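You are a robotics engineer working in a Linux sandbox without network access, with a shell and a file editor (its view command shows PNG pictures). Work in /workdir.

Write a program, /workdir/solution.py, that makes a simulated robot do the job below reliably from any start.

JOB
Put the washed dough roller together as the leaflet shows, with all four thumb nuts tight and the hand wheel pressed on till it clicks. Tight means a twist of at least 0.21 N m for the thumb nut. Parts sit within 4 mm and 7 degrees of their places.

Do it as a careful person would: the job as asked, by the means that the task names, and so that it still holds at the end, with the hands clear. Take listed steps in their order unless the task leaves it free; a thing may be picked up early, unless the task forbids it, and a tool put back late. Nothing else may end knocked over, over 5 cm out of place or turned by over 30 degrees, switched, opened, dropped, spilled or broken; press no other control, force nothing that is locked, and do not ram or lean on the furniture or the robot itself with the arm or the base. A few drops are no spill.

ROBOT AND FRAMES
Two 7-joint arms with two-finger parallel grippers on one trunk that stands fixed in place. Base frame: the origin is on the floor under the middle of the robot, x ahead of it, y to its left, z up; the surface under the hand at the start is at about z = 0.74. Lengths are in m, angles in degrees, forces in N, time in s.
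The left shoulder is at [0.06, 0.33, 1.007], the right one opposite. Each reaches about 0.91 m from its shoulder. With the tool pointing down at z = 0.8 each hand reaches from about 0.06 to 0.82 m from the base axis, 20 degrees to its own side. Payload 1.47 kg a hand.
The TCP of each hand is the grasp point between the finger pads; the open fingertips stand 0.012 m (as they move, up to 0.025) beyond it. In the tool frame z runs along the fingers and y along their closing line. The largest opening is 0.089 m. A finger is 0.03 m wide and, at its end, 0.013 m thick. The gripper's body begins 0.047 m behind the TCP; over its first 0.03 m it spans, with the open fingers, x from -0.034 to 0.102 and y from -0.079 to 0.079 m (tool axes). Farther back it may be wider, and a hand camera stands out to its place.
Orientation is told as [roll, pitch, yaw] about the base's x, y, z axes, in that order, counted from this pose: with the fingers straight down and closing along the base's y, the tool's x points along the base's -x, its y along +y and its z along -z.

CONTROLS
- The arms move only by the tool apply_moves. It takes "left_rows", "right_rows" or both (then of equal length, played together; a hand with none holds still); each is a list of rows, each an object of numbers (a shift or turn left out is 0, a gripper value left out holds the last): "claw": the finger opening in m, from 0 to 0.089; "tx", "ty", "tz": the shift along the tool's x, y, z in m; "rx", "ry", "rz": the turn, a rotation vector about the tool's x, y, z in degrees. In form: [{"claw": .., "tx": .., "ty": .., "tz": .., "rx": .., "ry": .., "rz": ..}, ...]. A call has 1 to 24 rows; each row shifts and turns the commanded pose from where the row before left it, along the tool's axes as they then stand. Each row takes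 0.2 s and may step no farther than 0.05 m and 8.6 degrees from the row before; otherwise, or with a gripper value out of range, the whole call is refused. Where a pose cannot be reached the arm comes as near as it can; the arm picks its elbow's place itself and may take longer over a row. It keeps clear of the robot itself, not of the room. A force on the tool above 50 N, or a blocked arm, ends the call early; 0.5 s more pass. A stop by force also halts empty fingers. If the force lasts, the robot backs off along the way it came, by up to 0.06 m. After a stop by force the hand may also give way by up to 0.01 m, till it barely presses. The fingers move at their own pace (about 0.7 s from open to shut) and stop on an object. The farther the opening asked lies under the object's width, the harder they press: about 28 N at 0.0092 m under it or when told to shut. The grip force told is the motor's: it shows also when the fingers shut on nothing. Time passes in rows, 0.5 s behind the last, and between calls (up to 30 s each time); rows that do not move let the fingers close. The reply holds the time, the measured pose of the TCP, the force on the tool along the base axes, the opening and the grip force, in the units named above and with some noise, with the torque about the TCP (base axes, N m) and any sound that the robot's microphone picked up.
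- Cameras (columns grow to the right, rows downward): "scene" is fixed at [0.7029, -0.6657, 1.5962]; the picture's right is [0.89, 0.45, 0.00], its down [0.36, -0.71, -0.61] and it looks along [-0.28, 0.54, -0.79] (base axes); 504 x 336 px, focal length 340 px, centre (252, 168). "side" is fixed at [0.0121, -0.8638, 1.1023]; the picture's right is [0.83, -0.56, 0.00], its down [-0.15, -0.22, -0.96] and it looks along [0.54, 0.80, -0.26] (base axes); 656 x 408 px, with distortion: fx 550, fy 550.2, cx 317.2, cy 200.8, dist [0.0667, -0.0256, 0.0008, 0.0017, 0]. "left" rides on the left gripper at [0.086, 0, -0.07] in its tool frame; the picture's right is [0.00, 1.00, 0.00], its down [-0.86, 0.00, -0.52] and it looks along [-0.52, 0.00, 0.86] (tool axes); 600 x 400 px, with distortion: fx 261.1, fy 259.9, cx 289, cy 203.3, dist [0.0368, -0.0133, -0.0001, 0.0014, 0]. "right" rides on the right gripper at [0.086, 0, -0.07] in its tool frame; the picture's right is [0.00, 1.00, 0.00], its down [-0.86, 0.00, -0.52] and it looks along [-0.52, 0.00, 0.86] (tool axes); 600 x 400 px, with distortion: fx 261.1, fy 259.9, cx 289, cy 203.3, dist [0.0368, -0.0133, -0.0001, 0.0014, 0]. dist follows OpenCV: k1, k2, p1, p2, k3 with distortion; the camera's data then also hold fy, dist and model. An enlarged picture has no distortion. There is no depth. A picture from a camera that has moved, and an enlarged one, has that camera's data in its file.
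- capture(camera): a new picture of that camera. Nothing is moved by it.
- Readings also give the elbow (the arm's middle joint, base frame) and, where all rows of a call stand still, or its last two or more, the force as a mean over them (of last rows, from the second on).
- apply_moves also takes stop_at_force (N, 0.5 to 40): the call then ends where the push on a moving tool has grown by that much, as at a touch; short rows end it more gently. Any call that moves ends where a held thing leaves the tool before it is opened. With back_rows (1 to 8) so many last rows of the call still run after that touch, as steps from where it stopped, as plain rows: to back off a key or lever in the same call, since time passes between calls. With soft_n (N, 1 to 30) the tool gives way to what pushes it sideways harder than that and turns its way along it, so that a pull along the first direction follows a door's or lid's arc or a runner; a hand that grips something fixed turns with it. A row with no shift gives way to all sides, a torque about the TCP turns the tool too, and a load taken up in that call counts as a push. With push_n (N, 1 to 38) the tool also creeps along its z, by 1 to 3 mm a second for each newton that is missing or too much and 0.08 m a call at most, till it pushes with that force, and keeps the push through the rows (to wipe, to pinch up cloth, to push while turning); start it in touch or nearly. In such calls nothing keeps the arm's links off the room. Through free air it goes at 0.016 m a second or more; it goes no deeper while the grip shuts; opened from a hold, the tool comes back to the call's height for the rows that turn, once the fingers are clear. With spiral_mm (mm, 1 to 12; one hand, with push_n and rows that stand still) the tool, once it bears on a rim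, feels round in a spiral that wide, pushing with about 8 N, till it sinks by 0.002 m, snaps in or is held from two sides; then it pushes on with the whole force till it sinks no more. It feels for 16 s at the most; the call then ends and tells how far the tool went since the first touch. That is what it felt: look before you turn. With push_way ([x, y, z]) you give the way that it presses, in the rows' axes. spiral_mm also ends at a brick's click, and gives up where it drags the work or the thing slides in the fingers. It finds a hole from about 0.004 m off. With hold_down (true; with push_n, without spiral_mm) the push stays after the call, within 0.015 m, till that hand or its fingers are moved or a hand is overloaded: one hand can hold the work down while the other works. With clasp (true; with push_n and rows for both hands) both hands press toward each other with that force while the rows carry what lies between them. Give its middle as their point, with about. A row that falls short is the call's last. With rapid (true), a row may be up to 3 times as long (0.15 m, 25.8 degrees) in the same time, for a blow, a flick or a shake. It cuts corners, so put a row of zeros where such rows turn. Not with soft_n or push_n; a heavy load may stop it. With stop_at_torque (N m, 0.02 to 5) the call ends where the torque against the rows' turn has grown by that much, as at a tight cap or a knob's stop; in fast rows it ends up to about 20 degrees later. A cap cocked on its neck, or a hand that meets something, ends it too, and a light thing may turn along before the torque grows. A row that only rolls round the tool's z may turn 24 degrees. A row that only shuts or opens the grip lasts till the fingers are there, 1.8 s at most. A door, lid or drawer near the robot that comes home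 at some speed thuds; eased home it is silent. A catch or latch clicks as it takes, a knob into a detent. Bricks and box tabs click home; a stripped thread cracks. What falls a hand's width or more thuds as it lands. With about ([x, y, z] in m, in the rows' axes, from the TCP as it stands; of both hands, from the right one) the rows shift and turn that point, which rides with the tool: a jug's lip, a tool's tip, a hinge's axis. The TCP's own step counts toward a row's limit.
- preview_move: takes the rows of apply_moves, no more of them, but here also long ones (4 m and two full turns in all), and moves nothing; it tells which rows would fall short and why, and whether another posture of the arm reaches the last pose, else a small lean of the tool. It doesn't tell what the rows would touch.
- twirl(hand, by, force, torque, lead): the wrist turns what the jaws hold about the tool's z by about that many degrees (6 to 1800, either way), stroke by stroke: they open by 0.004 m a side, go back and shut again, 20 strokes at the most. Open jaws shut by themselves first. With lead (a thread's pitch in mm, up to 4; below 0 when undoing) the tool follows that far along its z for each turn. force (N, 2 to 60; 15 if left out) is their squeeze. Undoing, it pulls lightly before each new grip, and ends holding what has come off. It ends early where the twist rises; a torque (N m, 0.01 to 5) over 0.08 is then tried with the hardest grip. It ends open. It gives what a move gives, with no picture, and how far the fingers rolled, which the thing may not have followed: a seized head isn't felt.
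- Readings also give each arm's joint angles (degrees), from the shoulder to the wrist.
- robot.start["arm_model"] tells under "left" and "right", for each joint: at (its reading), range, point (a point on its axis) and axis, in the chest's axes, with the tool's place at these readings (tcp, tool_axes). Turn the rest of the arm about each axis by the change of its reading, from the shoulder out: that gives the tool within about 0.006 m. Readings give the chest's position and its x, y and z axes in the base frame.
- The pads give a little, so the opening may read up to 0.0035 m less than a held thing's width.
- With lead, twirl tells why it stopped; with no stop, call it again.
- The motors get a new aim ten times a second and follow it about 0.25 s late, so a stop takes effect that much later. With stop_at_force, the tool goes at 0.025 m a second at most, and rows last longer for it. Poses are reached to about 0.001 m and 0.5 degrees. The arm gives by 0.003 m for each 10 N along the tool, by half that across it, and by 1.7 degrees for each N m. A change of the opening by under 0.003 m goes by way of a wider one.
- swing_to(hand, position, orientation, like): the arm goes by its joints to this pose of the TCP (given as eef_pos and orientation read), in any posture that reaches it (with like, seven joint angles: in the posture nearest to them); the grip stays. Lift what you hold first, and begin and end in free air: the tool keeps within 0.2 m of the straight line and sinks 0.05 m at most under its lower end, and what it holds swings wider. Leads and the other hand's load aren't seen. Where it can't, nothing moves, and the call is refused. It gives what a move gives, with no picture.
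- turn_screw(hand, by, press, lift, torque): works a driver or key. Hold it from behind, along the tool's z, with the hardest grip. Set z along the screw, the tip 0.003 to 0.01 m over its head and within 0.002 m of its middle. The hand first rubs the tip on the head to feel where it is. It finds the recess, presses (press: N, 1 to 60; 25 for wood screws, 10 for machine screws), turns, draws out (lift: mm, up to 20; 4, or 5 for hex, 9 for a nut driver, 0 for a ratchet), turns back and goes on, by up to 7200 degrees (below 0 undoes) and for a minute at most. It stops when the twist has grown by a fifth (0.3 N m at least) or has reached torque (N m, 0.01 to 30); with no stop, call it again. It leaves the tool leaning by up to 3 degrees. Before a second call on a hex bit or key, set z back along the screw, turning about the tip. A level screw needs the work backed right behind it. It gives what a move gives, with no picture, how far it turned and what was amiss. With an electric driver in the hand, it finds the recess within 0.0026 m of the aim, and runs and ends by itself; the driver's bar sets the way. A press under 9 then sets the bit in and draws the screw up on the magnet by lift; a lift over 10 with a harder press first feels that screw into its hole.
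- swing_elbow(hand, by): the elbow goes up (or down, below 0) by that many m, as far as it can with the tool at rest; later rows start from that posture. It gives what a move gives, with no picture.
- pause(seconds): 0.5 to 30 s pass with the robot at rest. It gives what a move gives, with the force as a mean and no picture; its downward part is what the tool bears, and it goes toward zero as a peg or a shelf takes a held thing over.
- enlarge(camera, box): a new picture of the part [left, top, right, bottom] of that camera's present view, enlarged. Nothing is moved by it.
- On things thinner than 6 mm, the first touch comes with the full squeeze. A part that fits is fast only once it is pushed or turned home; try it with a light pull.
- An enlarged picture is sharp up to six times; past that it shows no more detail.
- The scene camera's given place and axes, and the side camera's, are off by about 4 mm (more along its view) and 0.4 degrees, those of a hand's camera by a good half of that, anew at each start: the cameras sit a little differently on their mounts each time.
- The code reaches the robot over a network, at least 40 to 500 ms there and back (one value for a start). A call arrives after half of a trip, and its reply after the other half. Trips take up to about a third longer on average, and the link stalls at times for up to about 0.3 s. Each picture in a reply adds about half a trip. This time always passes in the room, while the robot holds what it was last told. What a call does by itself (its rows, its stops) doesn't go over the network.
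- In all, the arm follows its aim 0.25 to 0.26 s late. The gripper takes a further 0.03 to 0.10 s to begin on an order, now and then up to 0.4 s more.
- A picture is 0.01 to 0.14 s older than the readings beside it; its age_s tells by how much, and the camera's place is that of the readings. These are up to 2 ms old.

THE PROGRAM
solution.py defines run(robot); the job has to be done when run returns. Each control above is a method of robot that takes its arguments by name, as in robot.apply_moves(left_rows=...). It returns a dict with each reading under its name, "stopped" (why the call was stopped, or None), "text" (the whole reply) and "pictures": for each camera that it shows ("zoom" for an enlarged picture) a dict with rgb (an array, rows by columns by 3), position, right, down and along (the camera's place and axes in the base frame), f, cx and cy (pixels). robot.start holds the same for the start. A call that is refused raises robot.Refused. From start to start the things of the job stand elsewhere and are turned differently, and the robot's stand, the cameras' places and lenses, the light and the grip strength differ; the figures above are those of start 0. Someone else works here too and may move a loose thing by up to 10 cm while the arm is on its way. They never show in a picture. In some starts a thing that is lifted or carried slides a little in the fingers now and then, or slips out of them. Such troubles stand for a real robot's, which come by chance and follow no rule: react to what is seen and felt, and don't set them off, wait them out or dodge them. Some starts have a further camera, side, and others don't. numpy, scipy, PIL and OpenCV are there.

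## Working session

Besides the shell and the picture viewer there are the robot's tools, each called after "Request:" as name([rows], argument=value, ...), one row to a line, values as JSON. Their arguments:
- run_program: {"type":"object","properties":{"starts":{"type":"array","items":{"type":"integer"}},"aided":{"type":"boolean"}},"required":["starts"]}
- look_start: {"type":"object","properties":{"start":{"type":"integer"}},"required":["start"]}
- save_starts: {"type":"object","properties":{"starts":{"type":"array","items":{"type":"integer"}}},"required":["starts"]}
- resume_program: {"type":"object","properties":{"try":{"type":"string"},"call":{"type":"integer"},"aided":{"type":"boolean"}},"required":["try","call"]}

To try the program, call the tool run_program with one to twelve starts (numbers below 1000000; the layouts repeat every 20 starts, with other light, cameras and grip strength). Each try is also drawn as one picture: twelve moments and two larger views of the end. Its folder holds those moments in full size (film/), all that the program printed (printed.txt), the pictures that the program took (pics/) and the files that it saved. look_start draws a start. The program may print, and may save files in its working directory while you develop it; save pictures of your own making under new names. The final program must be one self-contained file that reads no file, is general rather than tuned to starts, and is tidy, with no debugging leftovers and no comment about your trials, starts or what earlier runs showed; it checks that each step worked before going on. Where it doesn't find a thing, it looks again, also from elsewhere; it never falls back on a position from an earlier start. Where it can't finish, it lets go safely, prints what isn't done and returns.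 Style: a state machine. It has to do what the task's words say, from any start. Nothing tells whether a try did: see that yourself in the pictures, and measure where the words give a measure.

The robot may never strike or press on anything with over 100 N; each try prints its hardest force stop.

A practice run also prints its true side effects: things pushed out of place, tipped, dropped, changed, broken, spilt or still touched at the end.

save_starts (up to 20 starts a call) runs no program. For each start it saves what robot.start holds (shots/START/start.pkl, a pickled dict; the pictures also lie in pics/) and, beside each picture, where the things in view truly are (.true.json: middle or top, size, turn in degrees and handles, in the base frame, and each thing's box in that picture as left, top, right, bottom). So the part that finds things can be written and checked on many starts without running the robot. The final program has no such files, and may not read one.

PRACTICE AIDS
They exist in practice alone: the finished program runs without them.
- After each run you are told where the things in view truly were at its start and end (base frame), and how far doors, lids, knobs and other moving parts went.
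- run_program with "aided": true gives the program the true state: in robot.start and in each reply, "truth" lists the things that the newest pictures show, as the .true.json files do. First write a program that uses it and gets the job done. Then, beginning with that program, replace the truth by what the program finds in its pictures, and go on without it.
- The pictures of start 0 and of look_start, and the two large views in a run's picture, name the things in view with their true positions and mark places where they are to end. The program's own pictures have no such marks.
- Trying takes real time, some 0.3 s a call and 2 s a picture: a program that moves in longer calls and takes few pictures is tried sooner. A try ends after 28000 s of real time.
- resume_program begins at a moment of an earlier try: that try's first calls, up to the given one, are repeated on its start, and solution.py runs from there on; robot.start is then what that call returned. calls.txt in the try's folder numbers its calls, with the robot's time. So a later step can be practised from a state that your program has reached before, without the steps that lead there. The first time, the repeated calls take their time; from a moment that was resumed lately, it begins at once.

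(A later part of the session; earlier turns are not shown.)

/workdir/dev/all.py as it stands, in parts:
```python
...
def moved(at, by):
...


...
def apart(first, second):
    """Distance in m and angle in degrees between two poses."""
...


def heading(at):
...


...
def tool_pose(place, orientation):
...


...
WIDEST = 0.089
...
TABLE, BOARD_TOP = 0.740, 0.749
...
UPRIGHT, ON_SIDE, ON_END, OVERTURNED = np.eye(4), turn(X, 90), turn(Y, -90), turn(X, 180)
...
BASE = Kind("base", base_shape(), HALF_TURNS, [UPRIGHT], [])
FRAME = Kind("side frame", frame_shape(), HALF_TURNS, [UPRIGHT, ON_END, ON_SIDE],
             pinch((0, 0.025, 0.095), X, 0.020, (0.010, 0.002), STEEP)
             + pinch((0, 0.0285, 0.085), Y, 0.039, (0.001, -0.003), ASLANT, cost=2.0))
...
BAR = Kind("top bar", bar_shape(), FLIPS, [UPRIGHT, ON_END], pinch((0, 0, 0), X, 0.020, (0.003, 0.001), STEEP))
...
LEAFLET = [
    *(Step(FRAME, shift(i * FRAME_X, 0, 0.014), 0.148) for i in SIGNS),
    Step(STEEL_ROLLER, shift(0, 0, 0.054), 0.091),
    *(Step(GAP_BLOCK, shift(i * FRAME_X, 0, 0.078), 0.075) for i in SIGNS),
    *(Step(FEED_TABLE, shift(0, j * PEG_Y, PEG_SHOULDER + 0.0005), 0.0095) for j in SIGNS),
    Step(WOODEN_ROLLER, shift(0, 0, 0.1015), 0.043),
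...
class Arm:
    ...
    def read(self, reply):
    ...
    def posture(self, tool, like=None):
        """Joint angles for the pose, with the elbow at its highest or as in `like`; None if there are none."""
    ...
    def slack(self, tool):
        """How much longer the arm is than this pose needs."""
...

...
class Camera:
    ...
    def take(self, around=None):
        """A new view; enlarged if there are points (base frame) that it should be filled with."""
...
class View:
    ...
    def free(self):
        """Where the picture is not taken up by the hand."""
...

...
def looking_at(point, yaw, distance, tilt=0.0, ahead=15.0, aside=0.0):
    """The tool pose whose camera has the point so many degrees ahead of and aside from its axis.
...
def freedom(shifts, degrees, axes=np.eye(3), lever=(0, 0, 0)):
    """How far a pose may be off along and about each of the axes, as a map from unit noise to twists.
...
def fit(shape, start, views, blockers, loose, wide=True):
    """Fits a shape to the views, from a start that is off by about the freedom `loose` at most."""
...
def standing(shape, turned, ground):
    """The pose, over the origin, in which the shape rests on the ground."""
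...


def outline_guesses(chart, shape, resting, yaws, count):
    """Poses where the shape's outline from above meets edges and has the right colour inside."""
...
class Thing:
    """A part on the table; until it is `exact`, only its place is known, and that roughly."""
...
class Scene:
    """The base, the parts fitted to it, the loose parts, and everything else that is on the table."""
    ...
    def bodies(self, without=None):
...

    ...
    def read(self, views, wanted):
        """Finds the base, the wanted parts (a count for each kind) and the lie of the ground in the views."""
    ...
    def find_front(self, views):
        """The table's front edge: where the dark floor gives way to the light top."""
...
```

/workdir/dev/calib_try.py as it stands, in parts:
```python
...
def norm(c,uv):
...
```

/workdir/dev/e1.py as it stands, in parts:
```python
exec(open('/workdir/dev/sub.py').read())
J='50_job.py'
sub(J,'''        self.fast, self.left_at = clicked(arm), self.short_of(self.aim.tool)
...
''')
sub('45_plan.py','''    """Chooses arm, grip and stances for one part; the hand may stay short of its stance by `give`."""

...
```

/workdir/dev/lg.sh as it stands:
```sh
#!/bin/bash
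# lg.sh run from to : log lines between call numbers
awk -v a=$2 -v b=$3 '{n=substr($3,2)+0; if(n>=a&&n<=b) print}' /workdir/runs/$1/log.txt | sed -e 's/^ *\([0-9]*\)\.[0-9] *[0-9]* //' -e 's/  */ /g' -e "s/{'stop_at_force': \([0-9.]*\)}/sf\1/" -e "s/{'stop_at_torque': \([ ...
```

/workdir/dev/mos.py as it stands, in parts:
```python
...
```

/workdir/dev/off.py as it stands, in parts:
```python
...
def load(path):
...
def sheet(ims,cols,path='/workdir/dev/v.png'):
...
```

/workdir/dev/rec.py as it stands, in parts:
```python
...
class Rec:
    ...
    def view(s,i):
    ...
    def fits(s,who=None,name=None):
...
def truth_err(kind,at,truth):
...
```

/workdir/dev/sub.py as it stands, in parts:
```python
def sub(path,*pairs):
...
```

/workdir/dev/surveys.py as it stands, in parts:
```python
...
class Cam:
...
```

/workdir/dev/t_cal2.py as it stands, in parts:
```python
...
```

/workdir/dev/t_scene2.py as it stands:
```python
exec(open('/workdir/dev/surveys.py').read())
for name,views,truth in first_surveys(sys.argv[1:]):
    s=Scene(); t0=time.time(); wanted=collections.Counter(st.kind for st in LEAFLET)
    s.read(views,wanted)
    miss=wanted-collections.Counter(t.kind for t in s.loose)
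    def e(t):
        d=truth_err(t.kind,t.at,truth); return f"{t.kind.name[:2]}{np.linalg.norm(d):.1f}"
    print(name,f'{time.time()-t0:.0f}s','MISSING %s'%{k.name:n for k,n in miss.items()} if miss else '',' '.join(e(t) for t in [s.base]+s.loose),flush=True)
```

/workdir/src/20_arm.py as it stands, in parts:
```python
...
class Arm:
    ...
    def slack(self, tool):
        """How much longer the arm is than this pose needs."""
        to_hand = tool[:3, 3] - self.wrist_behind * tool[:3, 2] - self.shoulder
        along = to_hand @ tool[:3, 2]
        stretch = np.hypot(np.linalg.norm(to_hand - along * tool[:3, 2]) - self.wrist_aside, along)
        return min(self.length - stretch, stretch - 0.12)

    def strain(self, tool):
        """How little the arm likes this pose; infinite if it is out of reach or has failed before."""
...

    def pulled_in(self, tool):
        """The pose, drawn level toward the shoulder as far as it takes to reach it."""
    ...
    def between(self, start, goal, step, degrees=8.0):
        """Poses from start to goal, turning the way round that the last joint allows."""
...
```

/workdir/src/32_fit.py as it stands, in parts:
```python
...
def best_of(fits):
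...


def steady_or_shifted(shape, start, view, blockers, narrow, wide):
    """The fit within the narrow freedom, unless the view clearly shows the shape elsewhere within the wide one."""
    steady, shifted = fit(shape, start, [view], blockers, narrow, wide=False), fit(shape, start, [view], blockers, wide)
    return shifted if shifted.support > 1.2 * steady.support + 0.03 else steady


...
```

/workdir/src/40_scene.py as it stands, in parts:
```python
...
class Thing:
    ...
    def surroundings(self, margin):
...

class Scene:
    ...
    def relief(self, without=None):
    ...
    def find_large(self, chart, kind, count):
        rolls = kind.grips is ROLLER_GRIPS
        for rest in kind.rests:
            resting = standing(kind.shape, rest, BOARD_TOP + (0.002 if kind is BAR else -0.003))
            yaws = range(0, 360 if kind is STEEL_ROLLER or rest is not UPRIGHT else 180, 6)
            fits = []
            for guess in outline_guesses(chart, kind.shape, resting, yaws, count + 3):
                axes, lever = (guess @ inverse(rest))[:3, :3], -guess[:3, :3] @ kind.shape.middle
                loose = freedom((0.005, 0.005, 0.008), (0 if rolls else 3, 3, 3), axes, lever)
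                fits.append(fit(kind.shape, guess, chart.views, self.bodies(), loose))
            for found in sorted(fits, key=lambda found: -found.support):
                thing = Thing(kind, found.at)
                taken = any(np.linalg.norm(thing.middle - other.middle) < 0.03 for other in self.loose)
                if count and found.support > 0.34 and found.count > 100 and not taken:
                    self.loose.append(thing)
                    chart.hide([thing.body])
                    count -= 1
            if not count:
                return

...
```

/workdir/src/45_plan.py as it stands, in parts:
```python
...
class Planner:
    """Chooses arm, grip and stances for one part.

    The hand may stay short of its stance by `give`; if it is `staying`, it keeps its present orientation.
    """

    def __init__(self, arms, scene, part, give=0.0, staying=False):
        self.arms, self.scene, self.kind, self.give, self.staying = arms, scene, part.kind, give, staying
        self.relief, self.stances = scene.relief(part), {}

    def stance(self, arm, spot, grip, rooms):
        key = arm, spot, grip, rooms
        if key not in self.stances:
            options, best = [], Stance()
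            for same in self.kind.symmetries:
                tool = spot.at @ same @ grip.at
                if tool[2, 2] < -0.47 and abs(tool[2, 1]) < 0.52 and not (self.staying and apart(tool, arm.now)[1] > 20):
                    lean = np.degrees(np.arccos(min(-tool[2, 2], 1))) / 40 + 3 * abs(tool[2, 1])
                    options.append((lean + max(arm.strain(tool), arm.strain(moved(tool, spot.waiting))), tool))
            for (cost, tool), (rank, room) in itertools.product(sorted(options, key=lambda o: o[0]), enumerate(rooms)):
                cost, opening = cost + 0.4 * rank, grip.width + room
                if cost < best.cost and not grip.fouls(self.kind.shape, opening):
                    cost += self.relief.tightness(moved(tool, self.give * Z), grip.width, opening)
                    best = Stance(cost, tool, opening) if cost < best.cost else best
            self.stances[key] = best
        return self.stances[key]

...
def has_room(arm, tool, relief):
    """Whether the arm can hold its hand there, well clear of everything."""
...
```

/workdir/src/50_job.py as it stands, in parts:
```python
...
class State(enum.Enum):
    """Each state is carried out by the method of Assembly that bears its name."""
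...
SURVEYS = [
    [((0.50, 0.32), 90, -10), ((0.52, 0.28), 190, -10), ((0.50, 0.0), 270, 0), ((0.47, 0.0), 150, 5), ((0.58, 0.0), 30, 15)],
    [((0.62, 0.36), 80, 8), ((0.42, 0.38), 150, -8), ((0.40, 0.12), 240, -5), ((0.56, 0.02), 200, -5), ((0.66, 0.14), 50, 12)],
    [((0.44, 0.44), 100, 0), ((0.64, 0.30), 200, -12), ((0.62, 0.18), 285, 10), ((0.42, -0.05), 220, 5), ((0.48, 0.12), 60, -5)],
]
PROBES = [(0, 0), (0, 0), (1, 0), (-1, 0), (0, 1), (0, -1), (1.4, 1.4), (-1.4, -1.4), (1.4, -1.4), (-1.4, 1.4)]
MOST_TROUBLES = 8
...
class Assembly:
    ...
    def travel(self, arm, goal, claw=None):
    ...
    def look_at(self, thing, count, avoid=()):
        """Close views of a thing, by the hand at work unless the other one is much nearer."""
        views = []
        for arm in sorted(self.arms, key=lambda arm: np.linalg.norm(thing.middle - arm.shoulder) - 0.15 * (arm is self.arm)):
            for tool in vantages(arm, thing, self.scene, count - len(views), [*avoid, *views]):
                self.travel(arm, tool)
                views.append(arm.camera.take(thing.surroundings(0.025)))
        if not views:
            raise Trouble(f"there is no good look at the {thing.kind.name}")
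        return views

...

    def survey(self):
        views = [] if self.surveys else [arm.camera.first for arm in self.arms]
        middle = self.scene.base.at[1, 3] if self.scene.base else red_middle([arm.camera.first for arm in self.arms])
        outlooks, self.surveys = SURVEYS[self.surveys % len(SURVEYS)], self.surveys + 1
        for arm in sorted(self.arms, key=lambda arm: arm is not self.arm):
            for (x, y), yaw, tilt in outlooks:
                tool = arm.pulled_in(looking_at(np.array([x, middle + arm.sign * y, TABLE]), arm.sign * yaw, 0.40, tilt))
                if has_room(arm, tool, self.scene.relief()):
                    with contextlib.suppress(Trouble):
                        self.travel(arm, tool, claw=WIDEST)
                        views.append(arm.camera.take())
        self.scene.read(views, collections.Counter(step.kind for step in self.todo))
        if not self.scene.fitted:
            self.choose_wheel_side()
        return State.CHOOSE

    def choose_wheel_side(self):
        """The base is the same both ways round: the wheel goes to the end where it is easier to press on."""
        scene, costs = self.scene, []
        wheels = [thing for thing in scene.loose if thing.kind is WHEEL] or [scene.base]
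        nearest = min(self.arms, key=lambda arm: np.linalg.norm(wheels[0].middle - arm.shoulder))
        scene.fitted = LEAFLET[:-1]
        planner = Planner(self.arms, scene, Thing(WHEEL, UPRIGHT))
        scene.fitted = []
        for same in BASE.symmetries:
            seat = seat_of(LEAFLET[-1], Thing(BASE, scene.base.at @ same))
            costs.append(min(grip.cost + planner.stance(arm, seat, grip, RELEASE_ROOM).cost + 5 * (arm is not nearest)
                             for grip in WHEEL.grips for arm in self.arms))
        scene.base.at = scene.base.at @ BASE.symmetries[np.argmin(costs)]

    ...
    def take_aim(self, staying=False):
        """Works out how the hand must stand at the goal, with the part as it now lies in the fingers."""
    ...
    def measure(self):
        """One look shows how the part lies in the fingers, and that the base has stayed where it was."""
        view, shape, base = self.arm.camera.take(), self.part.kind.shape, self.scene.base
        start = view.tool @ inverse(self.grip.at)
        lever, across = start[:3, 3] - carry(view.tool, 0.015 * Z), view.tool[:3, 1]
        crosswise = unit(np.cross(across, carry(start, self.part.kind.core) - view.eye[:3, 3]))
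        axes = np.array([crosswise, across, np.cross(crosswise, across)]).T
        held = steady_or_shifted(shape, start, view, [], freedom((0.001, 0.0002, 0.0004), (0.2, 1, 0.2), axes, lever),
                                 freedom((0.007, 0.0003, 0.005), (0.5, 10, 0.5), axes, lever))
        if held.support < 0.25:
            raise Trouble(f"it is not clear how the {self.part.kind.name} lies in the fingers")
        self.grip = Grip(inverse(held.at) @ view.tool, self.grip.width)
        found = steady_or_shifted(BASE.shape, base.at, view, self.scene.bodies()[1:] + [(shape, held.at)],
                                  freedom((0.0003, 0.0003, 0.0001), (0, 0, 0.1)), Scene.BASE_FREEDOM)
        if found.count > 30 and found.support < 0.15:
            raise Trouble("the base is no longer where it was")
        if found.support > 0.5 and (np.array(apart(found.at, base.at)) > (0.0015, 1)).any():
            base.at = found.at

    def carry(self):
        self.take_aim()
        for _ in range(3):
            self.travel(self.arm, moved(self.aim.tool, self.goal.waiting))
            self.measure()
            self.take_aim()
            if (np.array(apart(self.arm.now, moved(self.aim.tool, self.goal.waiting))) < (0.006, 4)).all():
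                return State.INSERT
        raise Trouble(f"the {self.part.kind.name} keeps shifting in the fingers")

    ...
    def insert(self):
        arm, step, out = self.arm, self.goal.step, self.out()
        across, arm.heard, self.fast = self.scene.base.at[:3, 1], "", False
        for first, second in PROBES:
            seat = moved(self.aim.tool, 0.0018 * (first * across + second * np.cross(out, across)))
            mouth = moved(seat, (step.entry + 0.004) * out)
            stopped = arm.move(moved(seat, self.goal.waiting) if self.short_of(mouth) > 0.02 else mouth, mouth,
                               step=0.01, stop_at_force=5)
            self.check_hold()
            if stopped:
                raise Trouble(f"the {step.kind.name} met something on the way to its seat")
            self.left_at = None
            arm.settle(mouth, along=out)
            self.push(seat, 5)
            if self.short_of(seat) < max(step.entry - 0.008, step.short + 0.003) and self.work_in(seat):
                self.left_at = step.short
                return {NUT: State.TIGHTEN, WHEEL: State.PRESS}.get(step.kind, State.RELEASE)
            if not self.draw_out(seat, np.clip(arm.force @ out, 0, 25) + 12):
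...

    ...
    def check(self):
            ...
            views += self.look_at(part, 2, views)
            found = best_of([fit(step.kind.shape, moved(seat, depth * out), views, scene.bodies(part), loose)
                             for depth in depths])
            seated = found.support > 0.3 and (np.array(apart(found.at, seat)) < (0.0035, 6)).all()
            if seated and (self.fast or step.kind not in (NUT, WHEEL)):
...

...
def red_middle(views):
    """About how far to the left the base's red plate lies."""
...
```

View /workdir/dev/v.png

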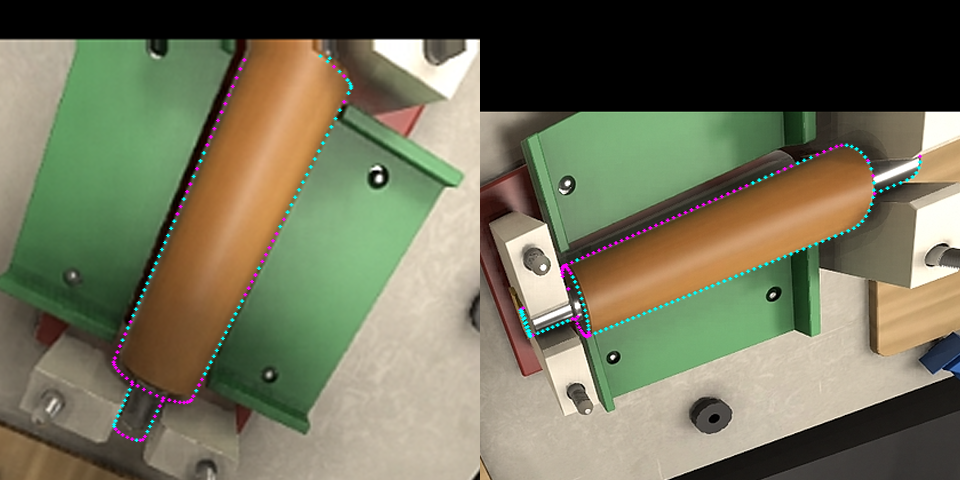

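```bash
cd /workdir && W=420 dev/lg.sh 020_start19 437 443; W=420 dev/lg.sh 020_start19 519 525;  W=420 dev/lg.sh 020_start2 79 85; ls start0/pics; cat start0/pics/000_scene.true.json 2>/dev/null | head -50
```

```text
#437 fit check thumb nut v[81, 82] sup 0.67 n 164 d[-0.6 -0.1 0.7] r[-0.4 -0.1 0.1] err -
#437 CHOOSE thumb nut
#438 r swing p[216.4 -257.4 974.5] o(-0.2 0.1 153.4) F[-0.6 -0.5 -0.3] w44.1 
#440 REFUSED swing_to it found no way there; nothing moved {'hand': 'right', 'position': [0.1289721539227473, -0.252242266150799, 0.9456744570169205], 'orientation': [0.0, -1.2722218725854067e-14, -126.93817897496216], 'like': [48.3691929151182, -91.32870608409442, 1.9659803624796364e-13, 170.643026620088, -0.0007028916866733105, 100.69441383399125, -4.706208086442954]}
#441 r 12r p[154.8 -253.5 954.3] o(0.1 -0.4 -150. ) F[0. 0.1 0.1] w44.1 right hand out of reach, approached as far as the arm can: row 8 (row 8: the arm would meet the robot's body; short by 0.008 m and 7.0 degrees) 
#441 TROUBLE choose Trouble('the right hand did not get there (out of reach)')
#441 RECOVER thumb nut
#442 r 6r p[153.8 -252.7 1011.1] o(0.1 -0.2 -150.1) F[0.1 -0.1 0.1] w44.1 
#442 SURVEY thumb nut
#443 r swing p[608.7 -146.9 1048.4] o(0.1 -8.1 -79.8) F[-0.6 0. -0.1] w44.1 
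#519 l swing p[240. 500. 1079.8] o(0.1 -0.2 -112. ) F[-0.4 0.5 -0.6] w44.2 
#520 r swing p[211.9 -296.7 969.6] o(0.2 -0.2 -167.2) F[-0.7 0. 1.2] w88.2 
#522 REFUSED swing_to it found no way there; nothing moved {'hand': 'right', 'position': [0.1553607723212858, -0.37013288404809946, 0.9406744570169207], 'orientation': [0.0, -1.2722218725854067e-14, 152.56602280838098], 'like': [-22.832782234095234, -92.1604835254577, -1.1072305984844866e-13, 171.60538055572766, -0.0006961689096547677, 100.5638373401398, 4.587566617719328]}
#523 r 8r p[182.1 -335.3 953. ] o(-0.2 0.1 171.5) F[-0.1 -0.1 0.2] w88.2 right hand out of reach, approached as far as the arm can: row 4 (row 4: the arm would meet the robot's body; short by 0.014 m and 6.0 degrees) 
#523 TROUBLE choose Trouble('the right hand did not get there (out of reach)')
#523 RECOVER thumb nut
#524 r 6r p[181.9 -334.7 1012.3] o(-0.2 0.1 171.6) F[-0. -0.2 0.2] w88.2 
#524 SURVEY thumb nut
#525 r swing p[444.6 -269.1 1054.5] o(0.2 -0.2 -99.9) F[0.8 0.2 0.2] w88.2 
#79 l 1r p[534.9 -40. 859.2] o(-0.1 0.2 179.8) F[0.1 -0.3 0.2] w20.4 
#80 l 6r p[534.5 -39.7 883.8] o(-0.1 0.3 179.8) F[-0.1 -0.1 -2.1] w20.4 
#80 CARRY side frame
#81 l 8r p[534.2 -40.6 1037.6] o(-0.1 -0.2 179.8) F[-0.5 -0.1 -1.1] w20.4 
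#82 REFUSED swing_to it found no way there; nothing moved {'hand': 'left', 'position': [0.44523862005321163, 0.24498748094065267, 1.037304286889315], 'orientation': [0.0, -1.2722218725854067e-14, 179.90363204812462], 'like': [12.42298287458997, -16.479566019982034, 7.851994369863057e-15, 122.15885023260637, -0.007008203349886693, 74.32137481615725, 12.325400426120977]}
#83 l 12r p[445.7 245. 1036.7] o(-0.2 0.1 179.9) F[-0. 0.3 -1.7] w20.4 
#84 l 3r p[445.2 245.2 1034.6] o(-0.1 0.1 180. ) F[0.1 0.2 -1.9] w20.4 
#85 fit measure side frame v[27] sup 0.79 n 154 d[-0.1 0.3 0.2] r[0. 0.1 0.1] err [0. 0.6 -0.2]
#85 fit measure side frame v[27] sup 0.79 n 154 d[-0. 0.3 0.4] r[0.1 0.2 0.1] err [0.1 0.6 -0.1]
#85 fit measure base v[27] sup 0.61 n 194 d[-0. 0.2 -0. ] r[0. 0. 0.] err [-0.2 0.2 -0.1]
#85 fit measure base v[27] sup 0.60 n 194 d[-0.1 0.2 -0. ] r[0. 0. 0.1] err [-0.3 0.2 -0.1]
#85 INSERT side frame
000_left.json
000_left.png
000_right.json
000_right.png
000_scene.json
000_scene.png
000_side.json
000_side.png
```

View /workdir/start0/pics/000_scene.png

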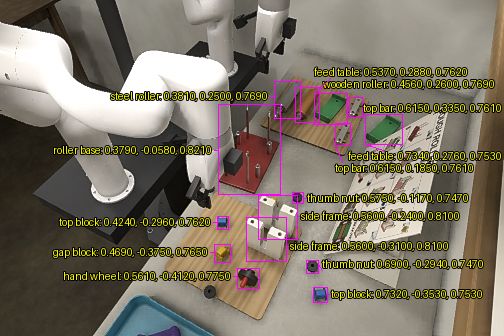

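```bash
cd /workdir && ls dev pics | head -100; ls runs/00[1-6]*/ | head -60
```

```text
dev:
all.py
brief.py
calib_try.py
collect.py
dims.py
dims_state.pkl
e1.py
lg.sh
lib0.py
lib1.py
mos.py
off.py
p1.py
p2.py
p3.py
p4.py
p5.py
p6.py
proto_lib.py
rec.py
s7
shim.py
show.py
src_018
src_v0
stack.py
sub.py
surveys.py
t1.py
t2.py
t3.py
t4.py
t5.py
t_block.py
t_cal.py
t_cal2.py
t_chart.py
t_find.py
t_leaf.py
t_m.py
t_nut.py
t_plan.py
t_plan2.py
t_scene.py
t_scene2.py
t_show.py
t_small.py
t_z.py
tile.py
tile_left0.png
tile_left1.png
tile_right0.png
tile_right1.png
tile_scene0.png
tile_scene1.png
times.py
v.png
v0.png
v5.png

pics:
runs/002_start1/:
pics

runs/003_start0/:
a0.pkl
a0.png
a1.pkl
a1.png
calls.txt
film
film.png
pics
printed.txt
solution.py

runs/004_start0/:
a0.pkl
a0.png
b0.pkl
b0.png
b1.pkl
b1.png
b2.pkl
b2.png
b3.pkl
b3.png
b4.pkl
b4.png
c0.pkl
c0.png
c1.pkl
c1.png
c2.pkl
c2.png
c3.pkl
c3.png
calls.txt
d0.pkl
d0.png
d1.pkl
d1.png
d2.pkl
d2.png
film
film.png
l00.pkl
l00.png
l01.pkl
l01.png
l02.pkl
l02.png
l10.pkl
l10.png
l11.pkl
l11.png
l12.pkl
l12.png
l20.pkl
l20.png
l21.pkl
```

```bash
cd /workdir && python3 dev/mos.py dev/v.png 3 500 runs/004_start0/l0?.png runs/004_start0/l1?.png runs/004_start0/l2?.png 2>&1 | tail -2; ls runs/004_start0/l*.png
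```

```text
runs/004_start0/l00.png
runs/004_start0/l01.png
runs/004_start0/l02.png
runs/004_start0/l10.png
runs/004_start0/l11.png
runs/004_start0/l12.png
runs/004_start0/l20.png
runs/004_start0/l21.png
runs/004_start0/l22.png
```

View /workdir/dev/v.png

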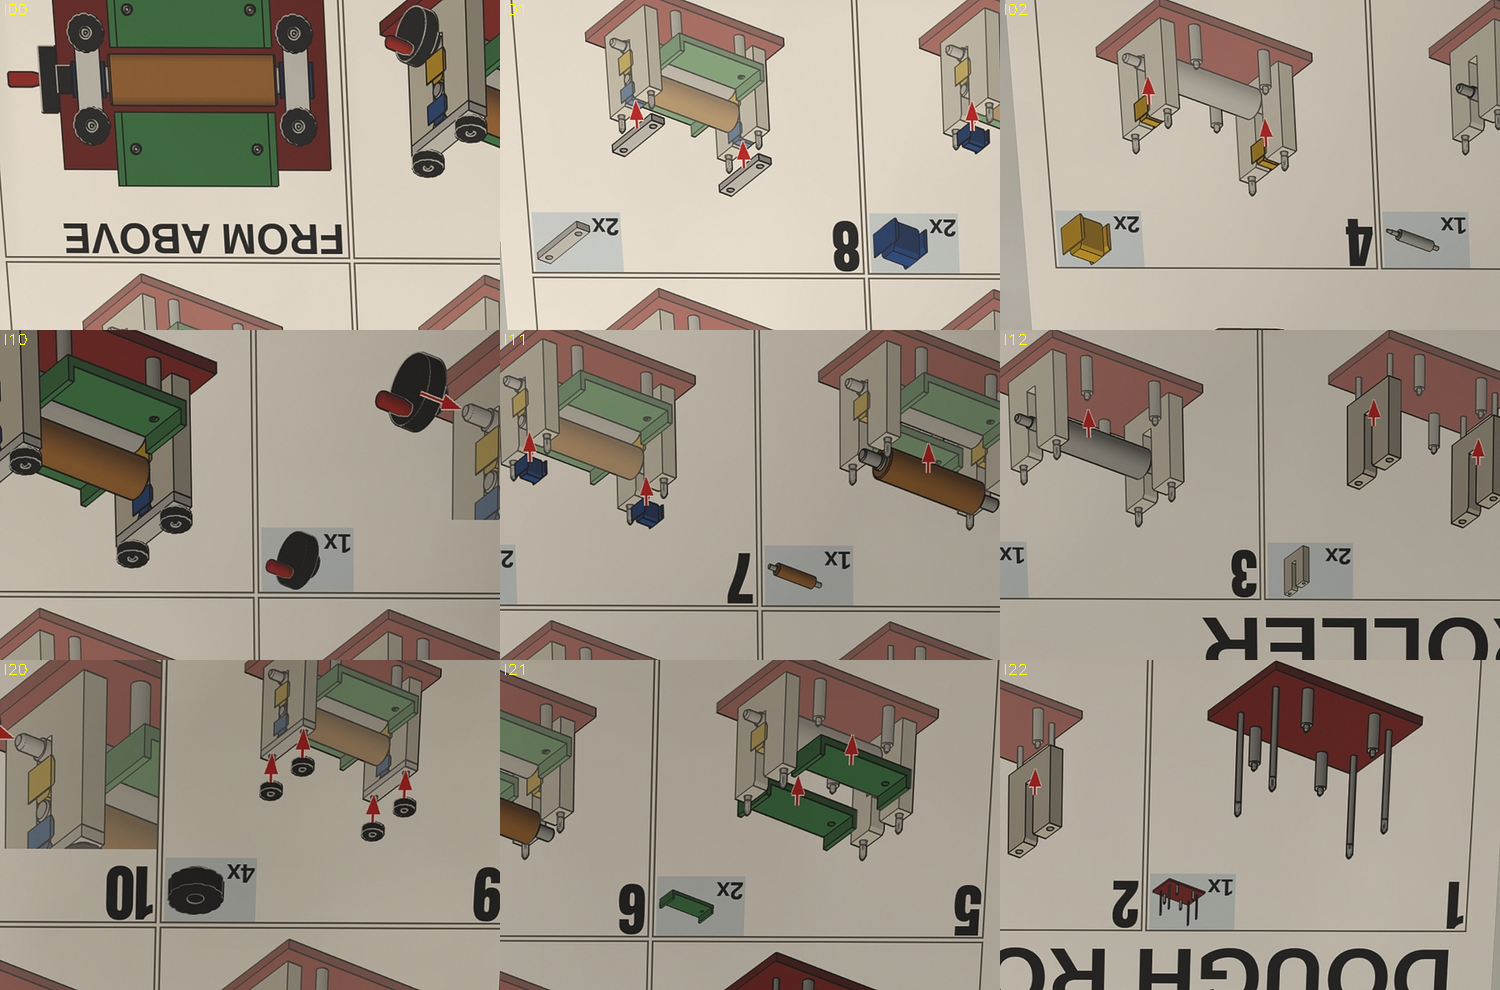

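```bash
cd /workdir && cat > /tmp/t.py <<'E'
exec(open('/workdir/dev/surveys.py').read())
arms,views,truth=load(SURVEY_FILES[0]); a=arms['right']
print(a.shoulder,a.length,a.wrist_behind,a.wrist_aside,a.limits)
for p,o in [([.129,-.252,.9457],[0,0,-127]),([.1548,-.2535,.9543],[0,0,-150]),([.1821,-.3353,.953],[0,0,171.5]),([.2164,-.2574,.9745],[0,0,153]),([.2119,-.2967,.9696],[0,0,-167]),([.24,-.5,1.08],[0,0,120]),([.25,-.33,.77],[0,0,180]),([.2,-.33,.77],[0,0,180]),([.25,-.33,1.0],[0,0,180]),([.2,-.1,.95],[0,0,220]),([.15,-.1,.95],[0,0,220])]:
    t=tool_pose(p,o); print(p,round(a.slack(t)+.12,3),np.linalg.norm((t[:3,3]-a.shoulder)[:2]).round(3),a.posture(t))
E
python3 /tmp/t.py
cat > dev/t_later.py <<'E'
"""re-read the later surveys of runs"""
exec(open('/workdir/dev/surveys.py').read())
for run in sys.argv[1:]:
    R=Rec(run); es=[e for e in R.events if e[0]=='survey']; cams={}; s=Scene()
    for k,e in enumerate(es):
        views=[R.view(i) for i in e[2]]
        for v in views: v.camera=cams.setdefault(v.camera.side,Cam(v.camera.cast,v.camera.side))
        s.fitted=[LEAFLET[i] for i in e[5]]; wanted=collections.Counter({KINDS[n]:c for n,c in e[3].items()})
        if e[4] is not None: s.base=Thing(BASE,e[4])
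        s.read(views,wanted); miss=wanted-collections.Counter(t.kind for t in s.loose)
        truth=next((f.truth for f in R.fits('find_base') if f.n==e[1]),[])
        print(run,e[1],len(views),'MISSING %s'%{k.name:n for k,n in miss.items()} if miss else '',' '.join(f"{t.kind.name[:2]}{np.linalg.norm(truth_err(t.kind,t.at,truth)):.1f}" for t in [s.base]+s.loose),flush=True)
E
python3 dev/t_later.py 020_start2 020_start1 020_start19
```

```text
[ 0.06 -0.33  1.01] 0.6487343227890444 0.24673591999999991 0.07600708637496423 [[-175. -116. -175.   -3. -175.  -95. -175.]
 [ 175.  118.  175.  181.  175.  178.  175.]]
[0.129, -0.252, 0.9457] 0.187 0.104 [ 48.41 -91.31   0.   170.65  -0.   100.65  -4.59]
[0.1548, -0.2535, 0.9543] 0.199 0.122 [ 38.82 -84.96  -0.   168.57  -0.    96.39   8.82]
[0.1821, -0.3353, 0.953] 0.198 0.122 [ -2.58 -84.48  -0.   168.6   -0.    95.88   5.92]
[0.2164, -0.2574, 0.9745] 0.235 0.172 [ 24.85 -67.55  -0.   161.5   -0.    86.05  51.85]
[0.2119, -0.2967, 0.9696] 0.224 0.155 [ 12.29 -72.75   0.   163.64  -0.    89.12  -0.71]
[0.24, -0.5, 1.08] 0.363 0.248 [-43.4  -45.27  -0.   135.5   -0.    89.77  16.6 ]
[0.25, -0.33, 0.77] 0.114 0.19 None
[0.2, -0.33, 0.77] 0.065 0.14 None
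[0.25, -0.33, 1.0] 0.265 0.19 [ -0.06 -61.81   0.   155.59  -0.    86.21  -0.06]
[0.2, -0.1, 0.95] 0.271 0.269 [ 58.64 -40.82  -0.   154.51  -0.    66.3   18.64]
[0.15, -0.1, 0.95] 0.255 0.247 [ 68.6  -46.6    0.   157.53  -0.    69.07  28.61]
020_start2 20 11  ba0.2 si0.5 si0.6 st0.4 fe0.5 fe0.1 wo1.4 to0.5 to0.8 ha18.7 thnan thnan th5.1 th1.1 ga2.4 ga3.1 to1.5 to4.5
020_start2 70 9 MISSING {'side frame': 1} ba0.1 si0.5 st0.4 fe0.4 fe0.5 wo1.2 to0.2 to0.4 ha17.6 thnan th3.4 thnan th3.4 ga9.2 ga9.9 to1.5 to0.5
020_start2 116 9  ba0.3 si0.8 st1.1 fe0.7 fe0.8 wo0.9 to0.4 to0.5 ha20.5 thnan th2.0 th8.0 thnan ga3.3 ga5.5 to1.5 to4.5
020_start1 20 11  ba0.6 si0.5 si0.7 st0.9 fe0.1 fe0.4 wo0.9 to1.0 to0.9 ha17.7 thnan th1.6 thnan th5.5 ga9.0 ga0.7 to2.5 to1.6
020_start1 474 10  ba0.3 ha20.3 th4.5 thnan
020_start19 20 11  ba0.5 si0.3 si0.7 st1.1 fe0.5 fe0.6 wo1.3 to1.2 to1.2 ha18.7 th1.4 thnan thnan th4.6 ga0.5 ga1.5 to1.8 to4.3
020_start19 464 9  ba0.5 ha20.4 thnan th2.1
020_start19 546 10  ba0.6 ha20.1 thnan
```

```bash
cd /workdir && cat > /tmp/t.py <<'E'
exec(open('/workdir/dev/surveys.py').read())
R=Rec('020_start2'); es=[e for e in R.events if e[0]=='survey']; e=es[1]
views=[R.view(i) for i in e[2]]
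for v in views: v.camera.mount=R.raw[35 if v.camera.side=='right' else 26]['mount']
truth=next((f.truth for f in R.fits('find_base') if f.n==e[1]),[])
print([(t['centre'],t['yaw']) for t in truth if t['name']=='side frame'])
s=Scene(); s.base=Thing(BASE,e[4]); s.front=s.find_front(views)
chart=s.chart(views,.003,s.bodies(),s.front-.04); kind=FRAME
resting=standing(kind.shape,UPRIGHT,BOARD_TOP-.003)
for g in outline_guesses(chart,kind.shape,resting,range(0,180,6),6):
    f=fit(kind.shape,g,views,s.bodies(),freedom((.005,.005,.008),3,g[:3,:3],-g[:3,:3]@kind.shape.middle)); print(g[:3,3],heading(g),f.support,f.count,truth_err(kind,f.at,truth))
sheet([v.rgb for v in views],3)
E
python3 /tmp/t.py
```

```text
[([0.51, -0.04, 0.81], -90.0), ([0.506, -0.109, 0.822], -92.0)]
[ 0.51 -0.04  0.75] 90.00000250447816 0.6572251378827035 609 [-0.37 -0.07  0.21]
[ 0.82 -0.16  0.75] 0.0 0.19505222265545366 214 [nan nan nan]
[0.82 0.48 0.75] 0.0 0.04803847124929933 352 [nan nan nan]
[0.82 0.42 0.75] 0.0 0.08556684867623772 353 [nan nan nan]
[0.37 0.71 0.75] 90.00000250447816 0.022664562307492038 730 [nan nan nan]
[0.78 0.16 0.75] 156.0000043410955 0.18430431755932897 251 [nan nan nan]
```

View /workdir/dev/v.png

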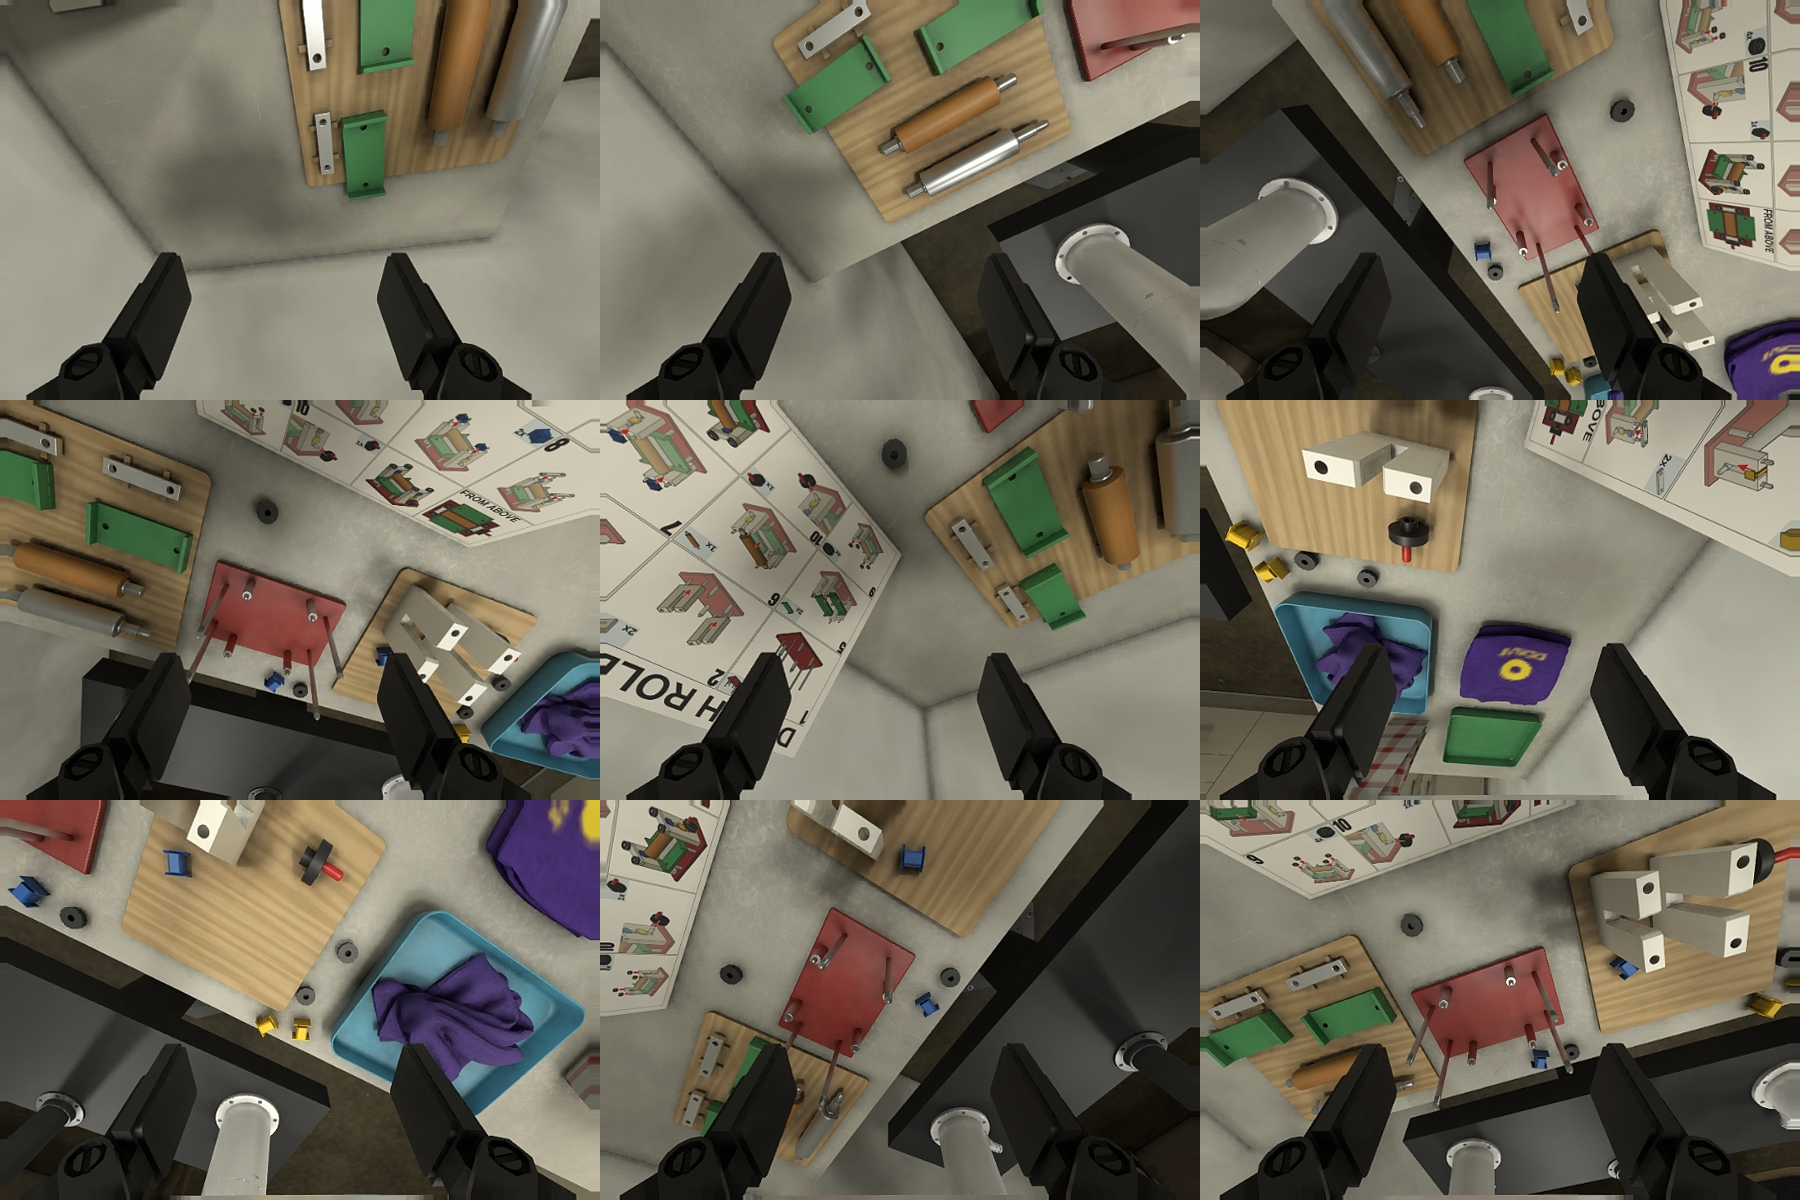

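```bash
cd /workdir && cat > /tmp/e.py <<'E'
exec(open('/workdir/dev/sub.py').read())
sub('40_scene.py','''        for rest in kind.rests:
            resting = standing(kind.shape, rest, BOARD_TOP + (0.002 if kind is BAR else -0.003))
''','''        for rest, rise in itertools.product(kind.rests, (0.002 if kind is BAR else -0.003, 0.012)):
            resting = standing(kind.shape, rest, BOARD_TOP + rise)
''')
sub('20_arm.py','''        """How much longer the arm is than this pose needs."""''','''        """How far this pose is from where the arm would be fully stretched or fully folded."""''',
 'return min(self.length - stretch, stretch - 0.12)','return min(self.length - stretch, stretch - 0.12, np.hypot(*to_hand[:2]) - 0.14)')
sub('32_fit.py','''def steady_or_shifted(shape, start, view, blockers, narrow, wide):
    """The fit within the narrow freedom, unless the view clearly shows the shape elsewhere within the wide one."""
    steady, shifted = fit(shape, start, [view], blockers, narrow, wide=False), fit(shape, start, [view], blockers, wide)
''','''def steady_or_shifted(shape, start, views, blockers, narrow, wide):
    """The fit within the narrow freedom, unless the views clearly show the shape elsewhere within the wide one."""
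    steady, shifted = fit(shape, start, views, blockers, narrow, wide=False), fit(shape, start, views, blockers, wide)
''')
sub('45_plan.py','''                if tool[2, 2] < -0.47 and abs(tool[2, 1]) < 0.52 and not (self.staying and apart(tool, arm.now)[1] > 20):
                    lean = np.degrees(np.arccos(min(-tool[2, 2], 1))) / 40 + 3 * abs(tool[2, 1])
                    options.append((lean + max(arm.strain(tool), arm.strain(moved(tool, spot.waiting))), tool))
''','''                change = apart(tool, arm.now)[1] if self.staying else 0
                if tool[2, 2] < -0.47 and abs(tool[2, 1]) < 0.52 and change < 20:
                    cost = np.degrees(np.arccos(min(-tool[2, 2], 1))) / 40 + 3 * abs(tool[2, 1]) + change / 5
                    options.append((cost + max(arm.strain(tool), arm.strain(moved(tool, spot.waiting))), tool))
''','it keeps its present orientation.','it keeps to its present orientation.')
sub('50_job.py','steady_or_shifted(shape, start, view, [],','steady_or_shifted(shape, start, [view], [],',
 'steady_or_shifted(BASE.shape, base.at, view, self','steady_or_shifted(BASE.shape, base.at, [view], self',
 '''            self.measure()
            self.take_aim()
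''','''            self.measure()
            self.take_aim(staying=True)
''',
 '''PROBES = [(0, 0), (0, 0), (1, 0), (-1, 0), (0, 1), (0, -1), (1.4, 1.4), (-1.4, -1.4), (1.4, -1.4), (-1.4, 1.4)]''',
 '''# Where, in mm from the aim, one try after the other feels for a part's way in.
PROBES = [(0, 0)] * 3 + [(1.5, 0), (-1.5, 0), (0, 1.5), (0, -1.5), (2, 2), (-2, -2), (2, -2), (-2, 2)]''',
 'seat = moved(self.aim.tool, 0.0018 * (first','seat = moved(self.aim.tool, 0.001 * (first',
 '''                self.travel(arm, tool)
                views.append(arm.camera.take(thing.surroundings(0.025)))
''','''                with contextlib.suppress(Trouble):
                    self.travel(arm, tool)
                    views.append(arm.camera.take(thing.surroundings(0.025)))
''',
 '''            found = best_of([fit(step.kind.shape, moved(seat, depth * out), views, scene.bodies(part), loose)
                             for depth in depths])
''','''            found = best_of([steady_or_shifted(step.kind.shape, moved(seat, depth * out), views, scene.bodies(part),
                                               0.2 * loose, loose) for depth in depths])
''')
between('50_job.py','    def survey(self):','    def choose_wheel_side','''    def look_round(self, middle):
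        """The next round of survey views."""
        outlooks, self.surveys, views = SURVEYS[self.surveys % len(SURVEYS)], self.surveys + 1, []
        for arm in sorted(self.arms, key=lambda arm: arm is not self.arm):
            for (x, y), yaw, tilt in outlooks:
                tool = arm.pulled_in(looking_at(np.array([x, middle + arm.sign * y, TABLE]), arm.sign * yaw, 0.40, tilt))
                if has_room(arm, tool, self.scene.relief()):
                    with contextlib.suppress(Trouble):
                        self.travel(arm, tool, claw=WIDEST)
                        views.append(arm.camera.take())
        return views

    def survey(self):
        scene, first = self.scene, [arm.camera.first for arm in self.arms]
        views = [] if self.surveys else first
        for _ in range(2):
            views = views + self.look_round(scene.base.at[1, 3] if scene.base else red_middle(first))
            scene.read(views, collections.Counter(step.kind for step in self.todo))
            if len(scene.loose) == len(self.todo):
                break
        if not scene.fitted:
            self.choose_wheel_side()
        return State.CHOOSE

''')
E
python3 /tmp/e.py && python3 dev/t_later.py 020_start2 && ./build.sh dev/shim.py && python3 -c "import solution"
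rm -f log.txt rec.pkl
```

```text
020_start2 20 11  ba0.2 si0.5 si0.6 st0.4 fe0.5 fe0.1 wo1.4 to0.5 to0.8 ha18.7 thnan thnan th5.1 th1.1 ga2.4 ga3.1 to1.5 to4.5
020_start2 70 9  ba0.1 si0.2 si0.4 st0.8 fe0.5 fe0.6 wo1.5 to0.5 to0.6 ha18.9 thnan th3.5 thnan th3.5 ga9.3 ga9.9 to0.5 to0.5
020_start2 116 9  ba0.3 si0.6 st0.6 fe0.3 fe0.6 wo1.3 to0.2 to0.5 ha20.5 thnan th2.0 th8.0 thnan ga2.3 ga5.5 to1.5 to4.5
2098 solution.py
```

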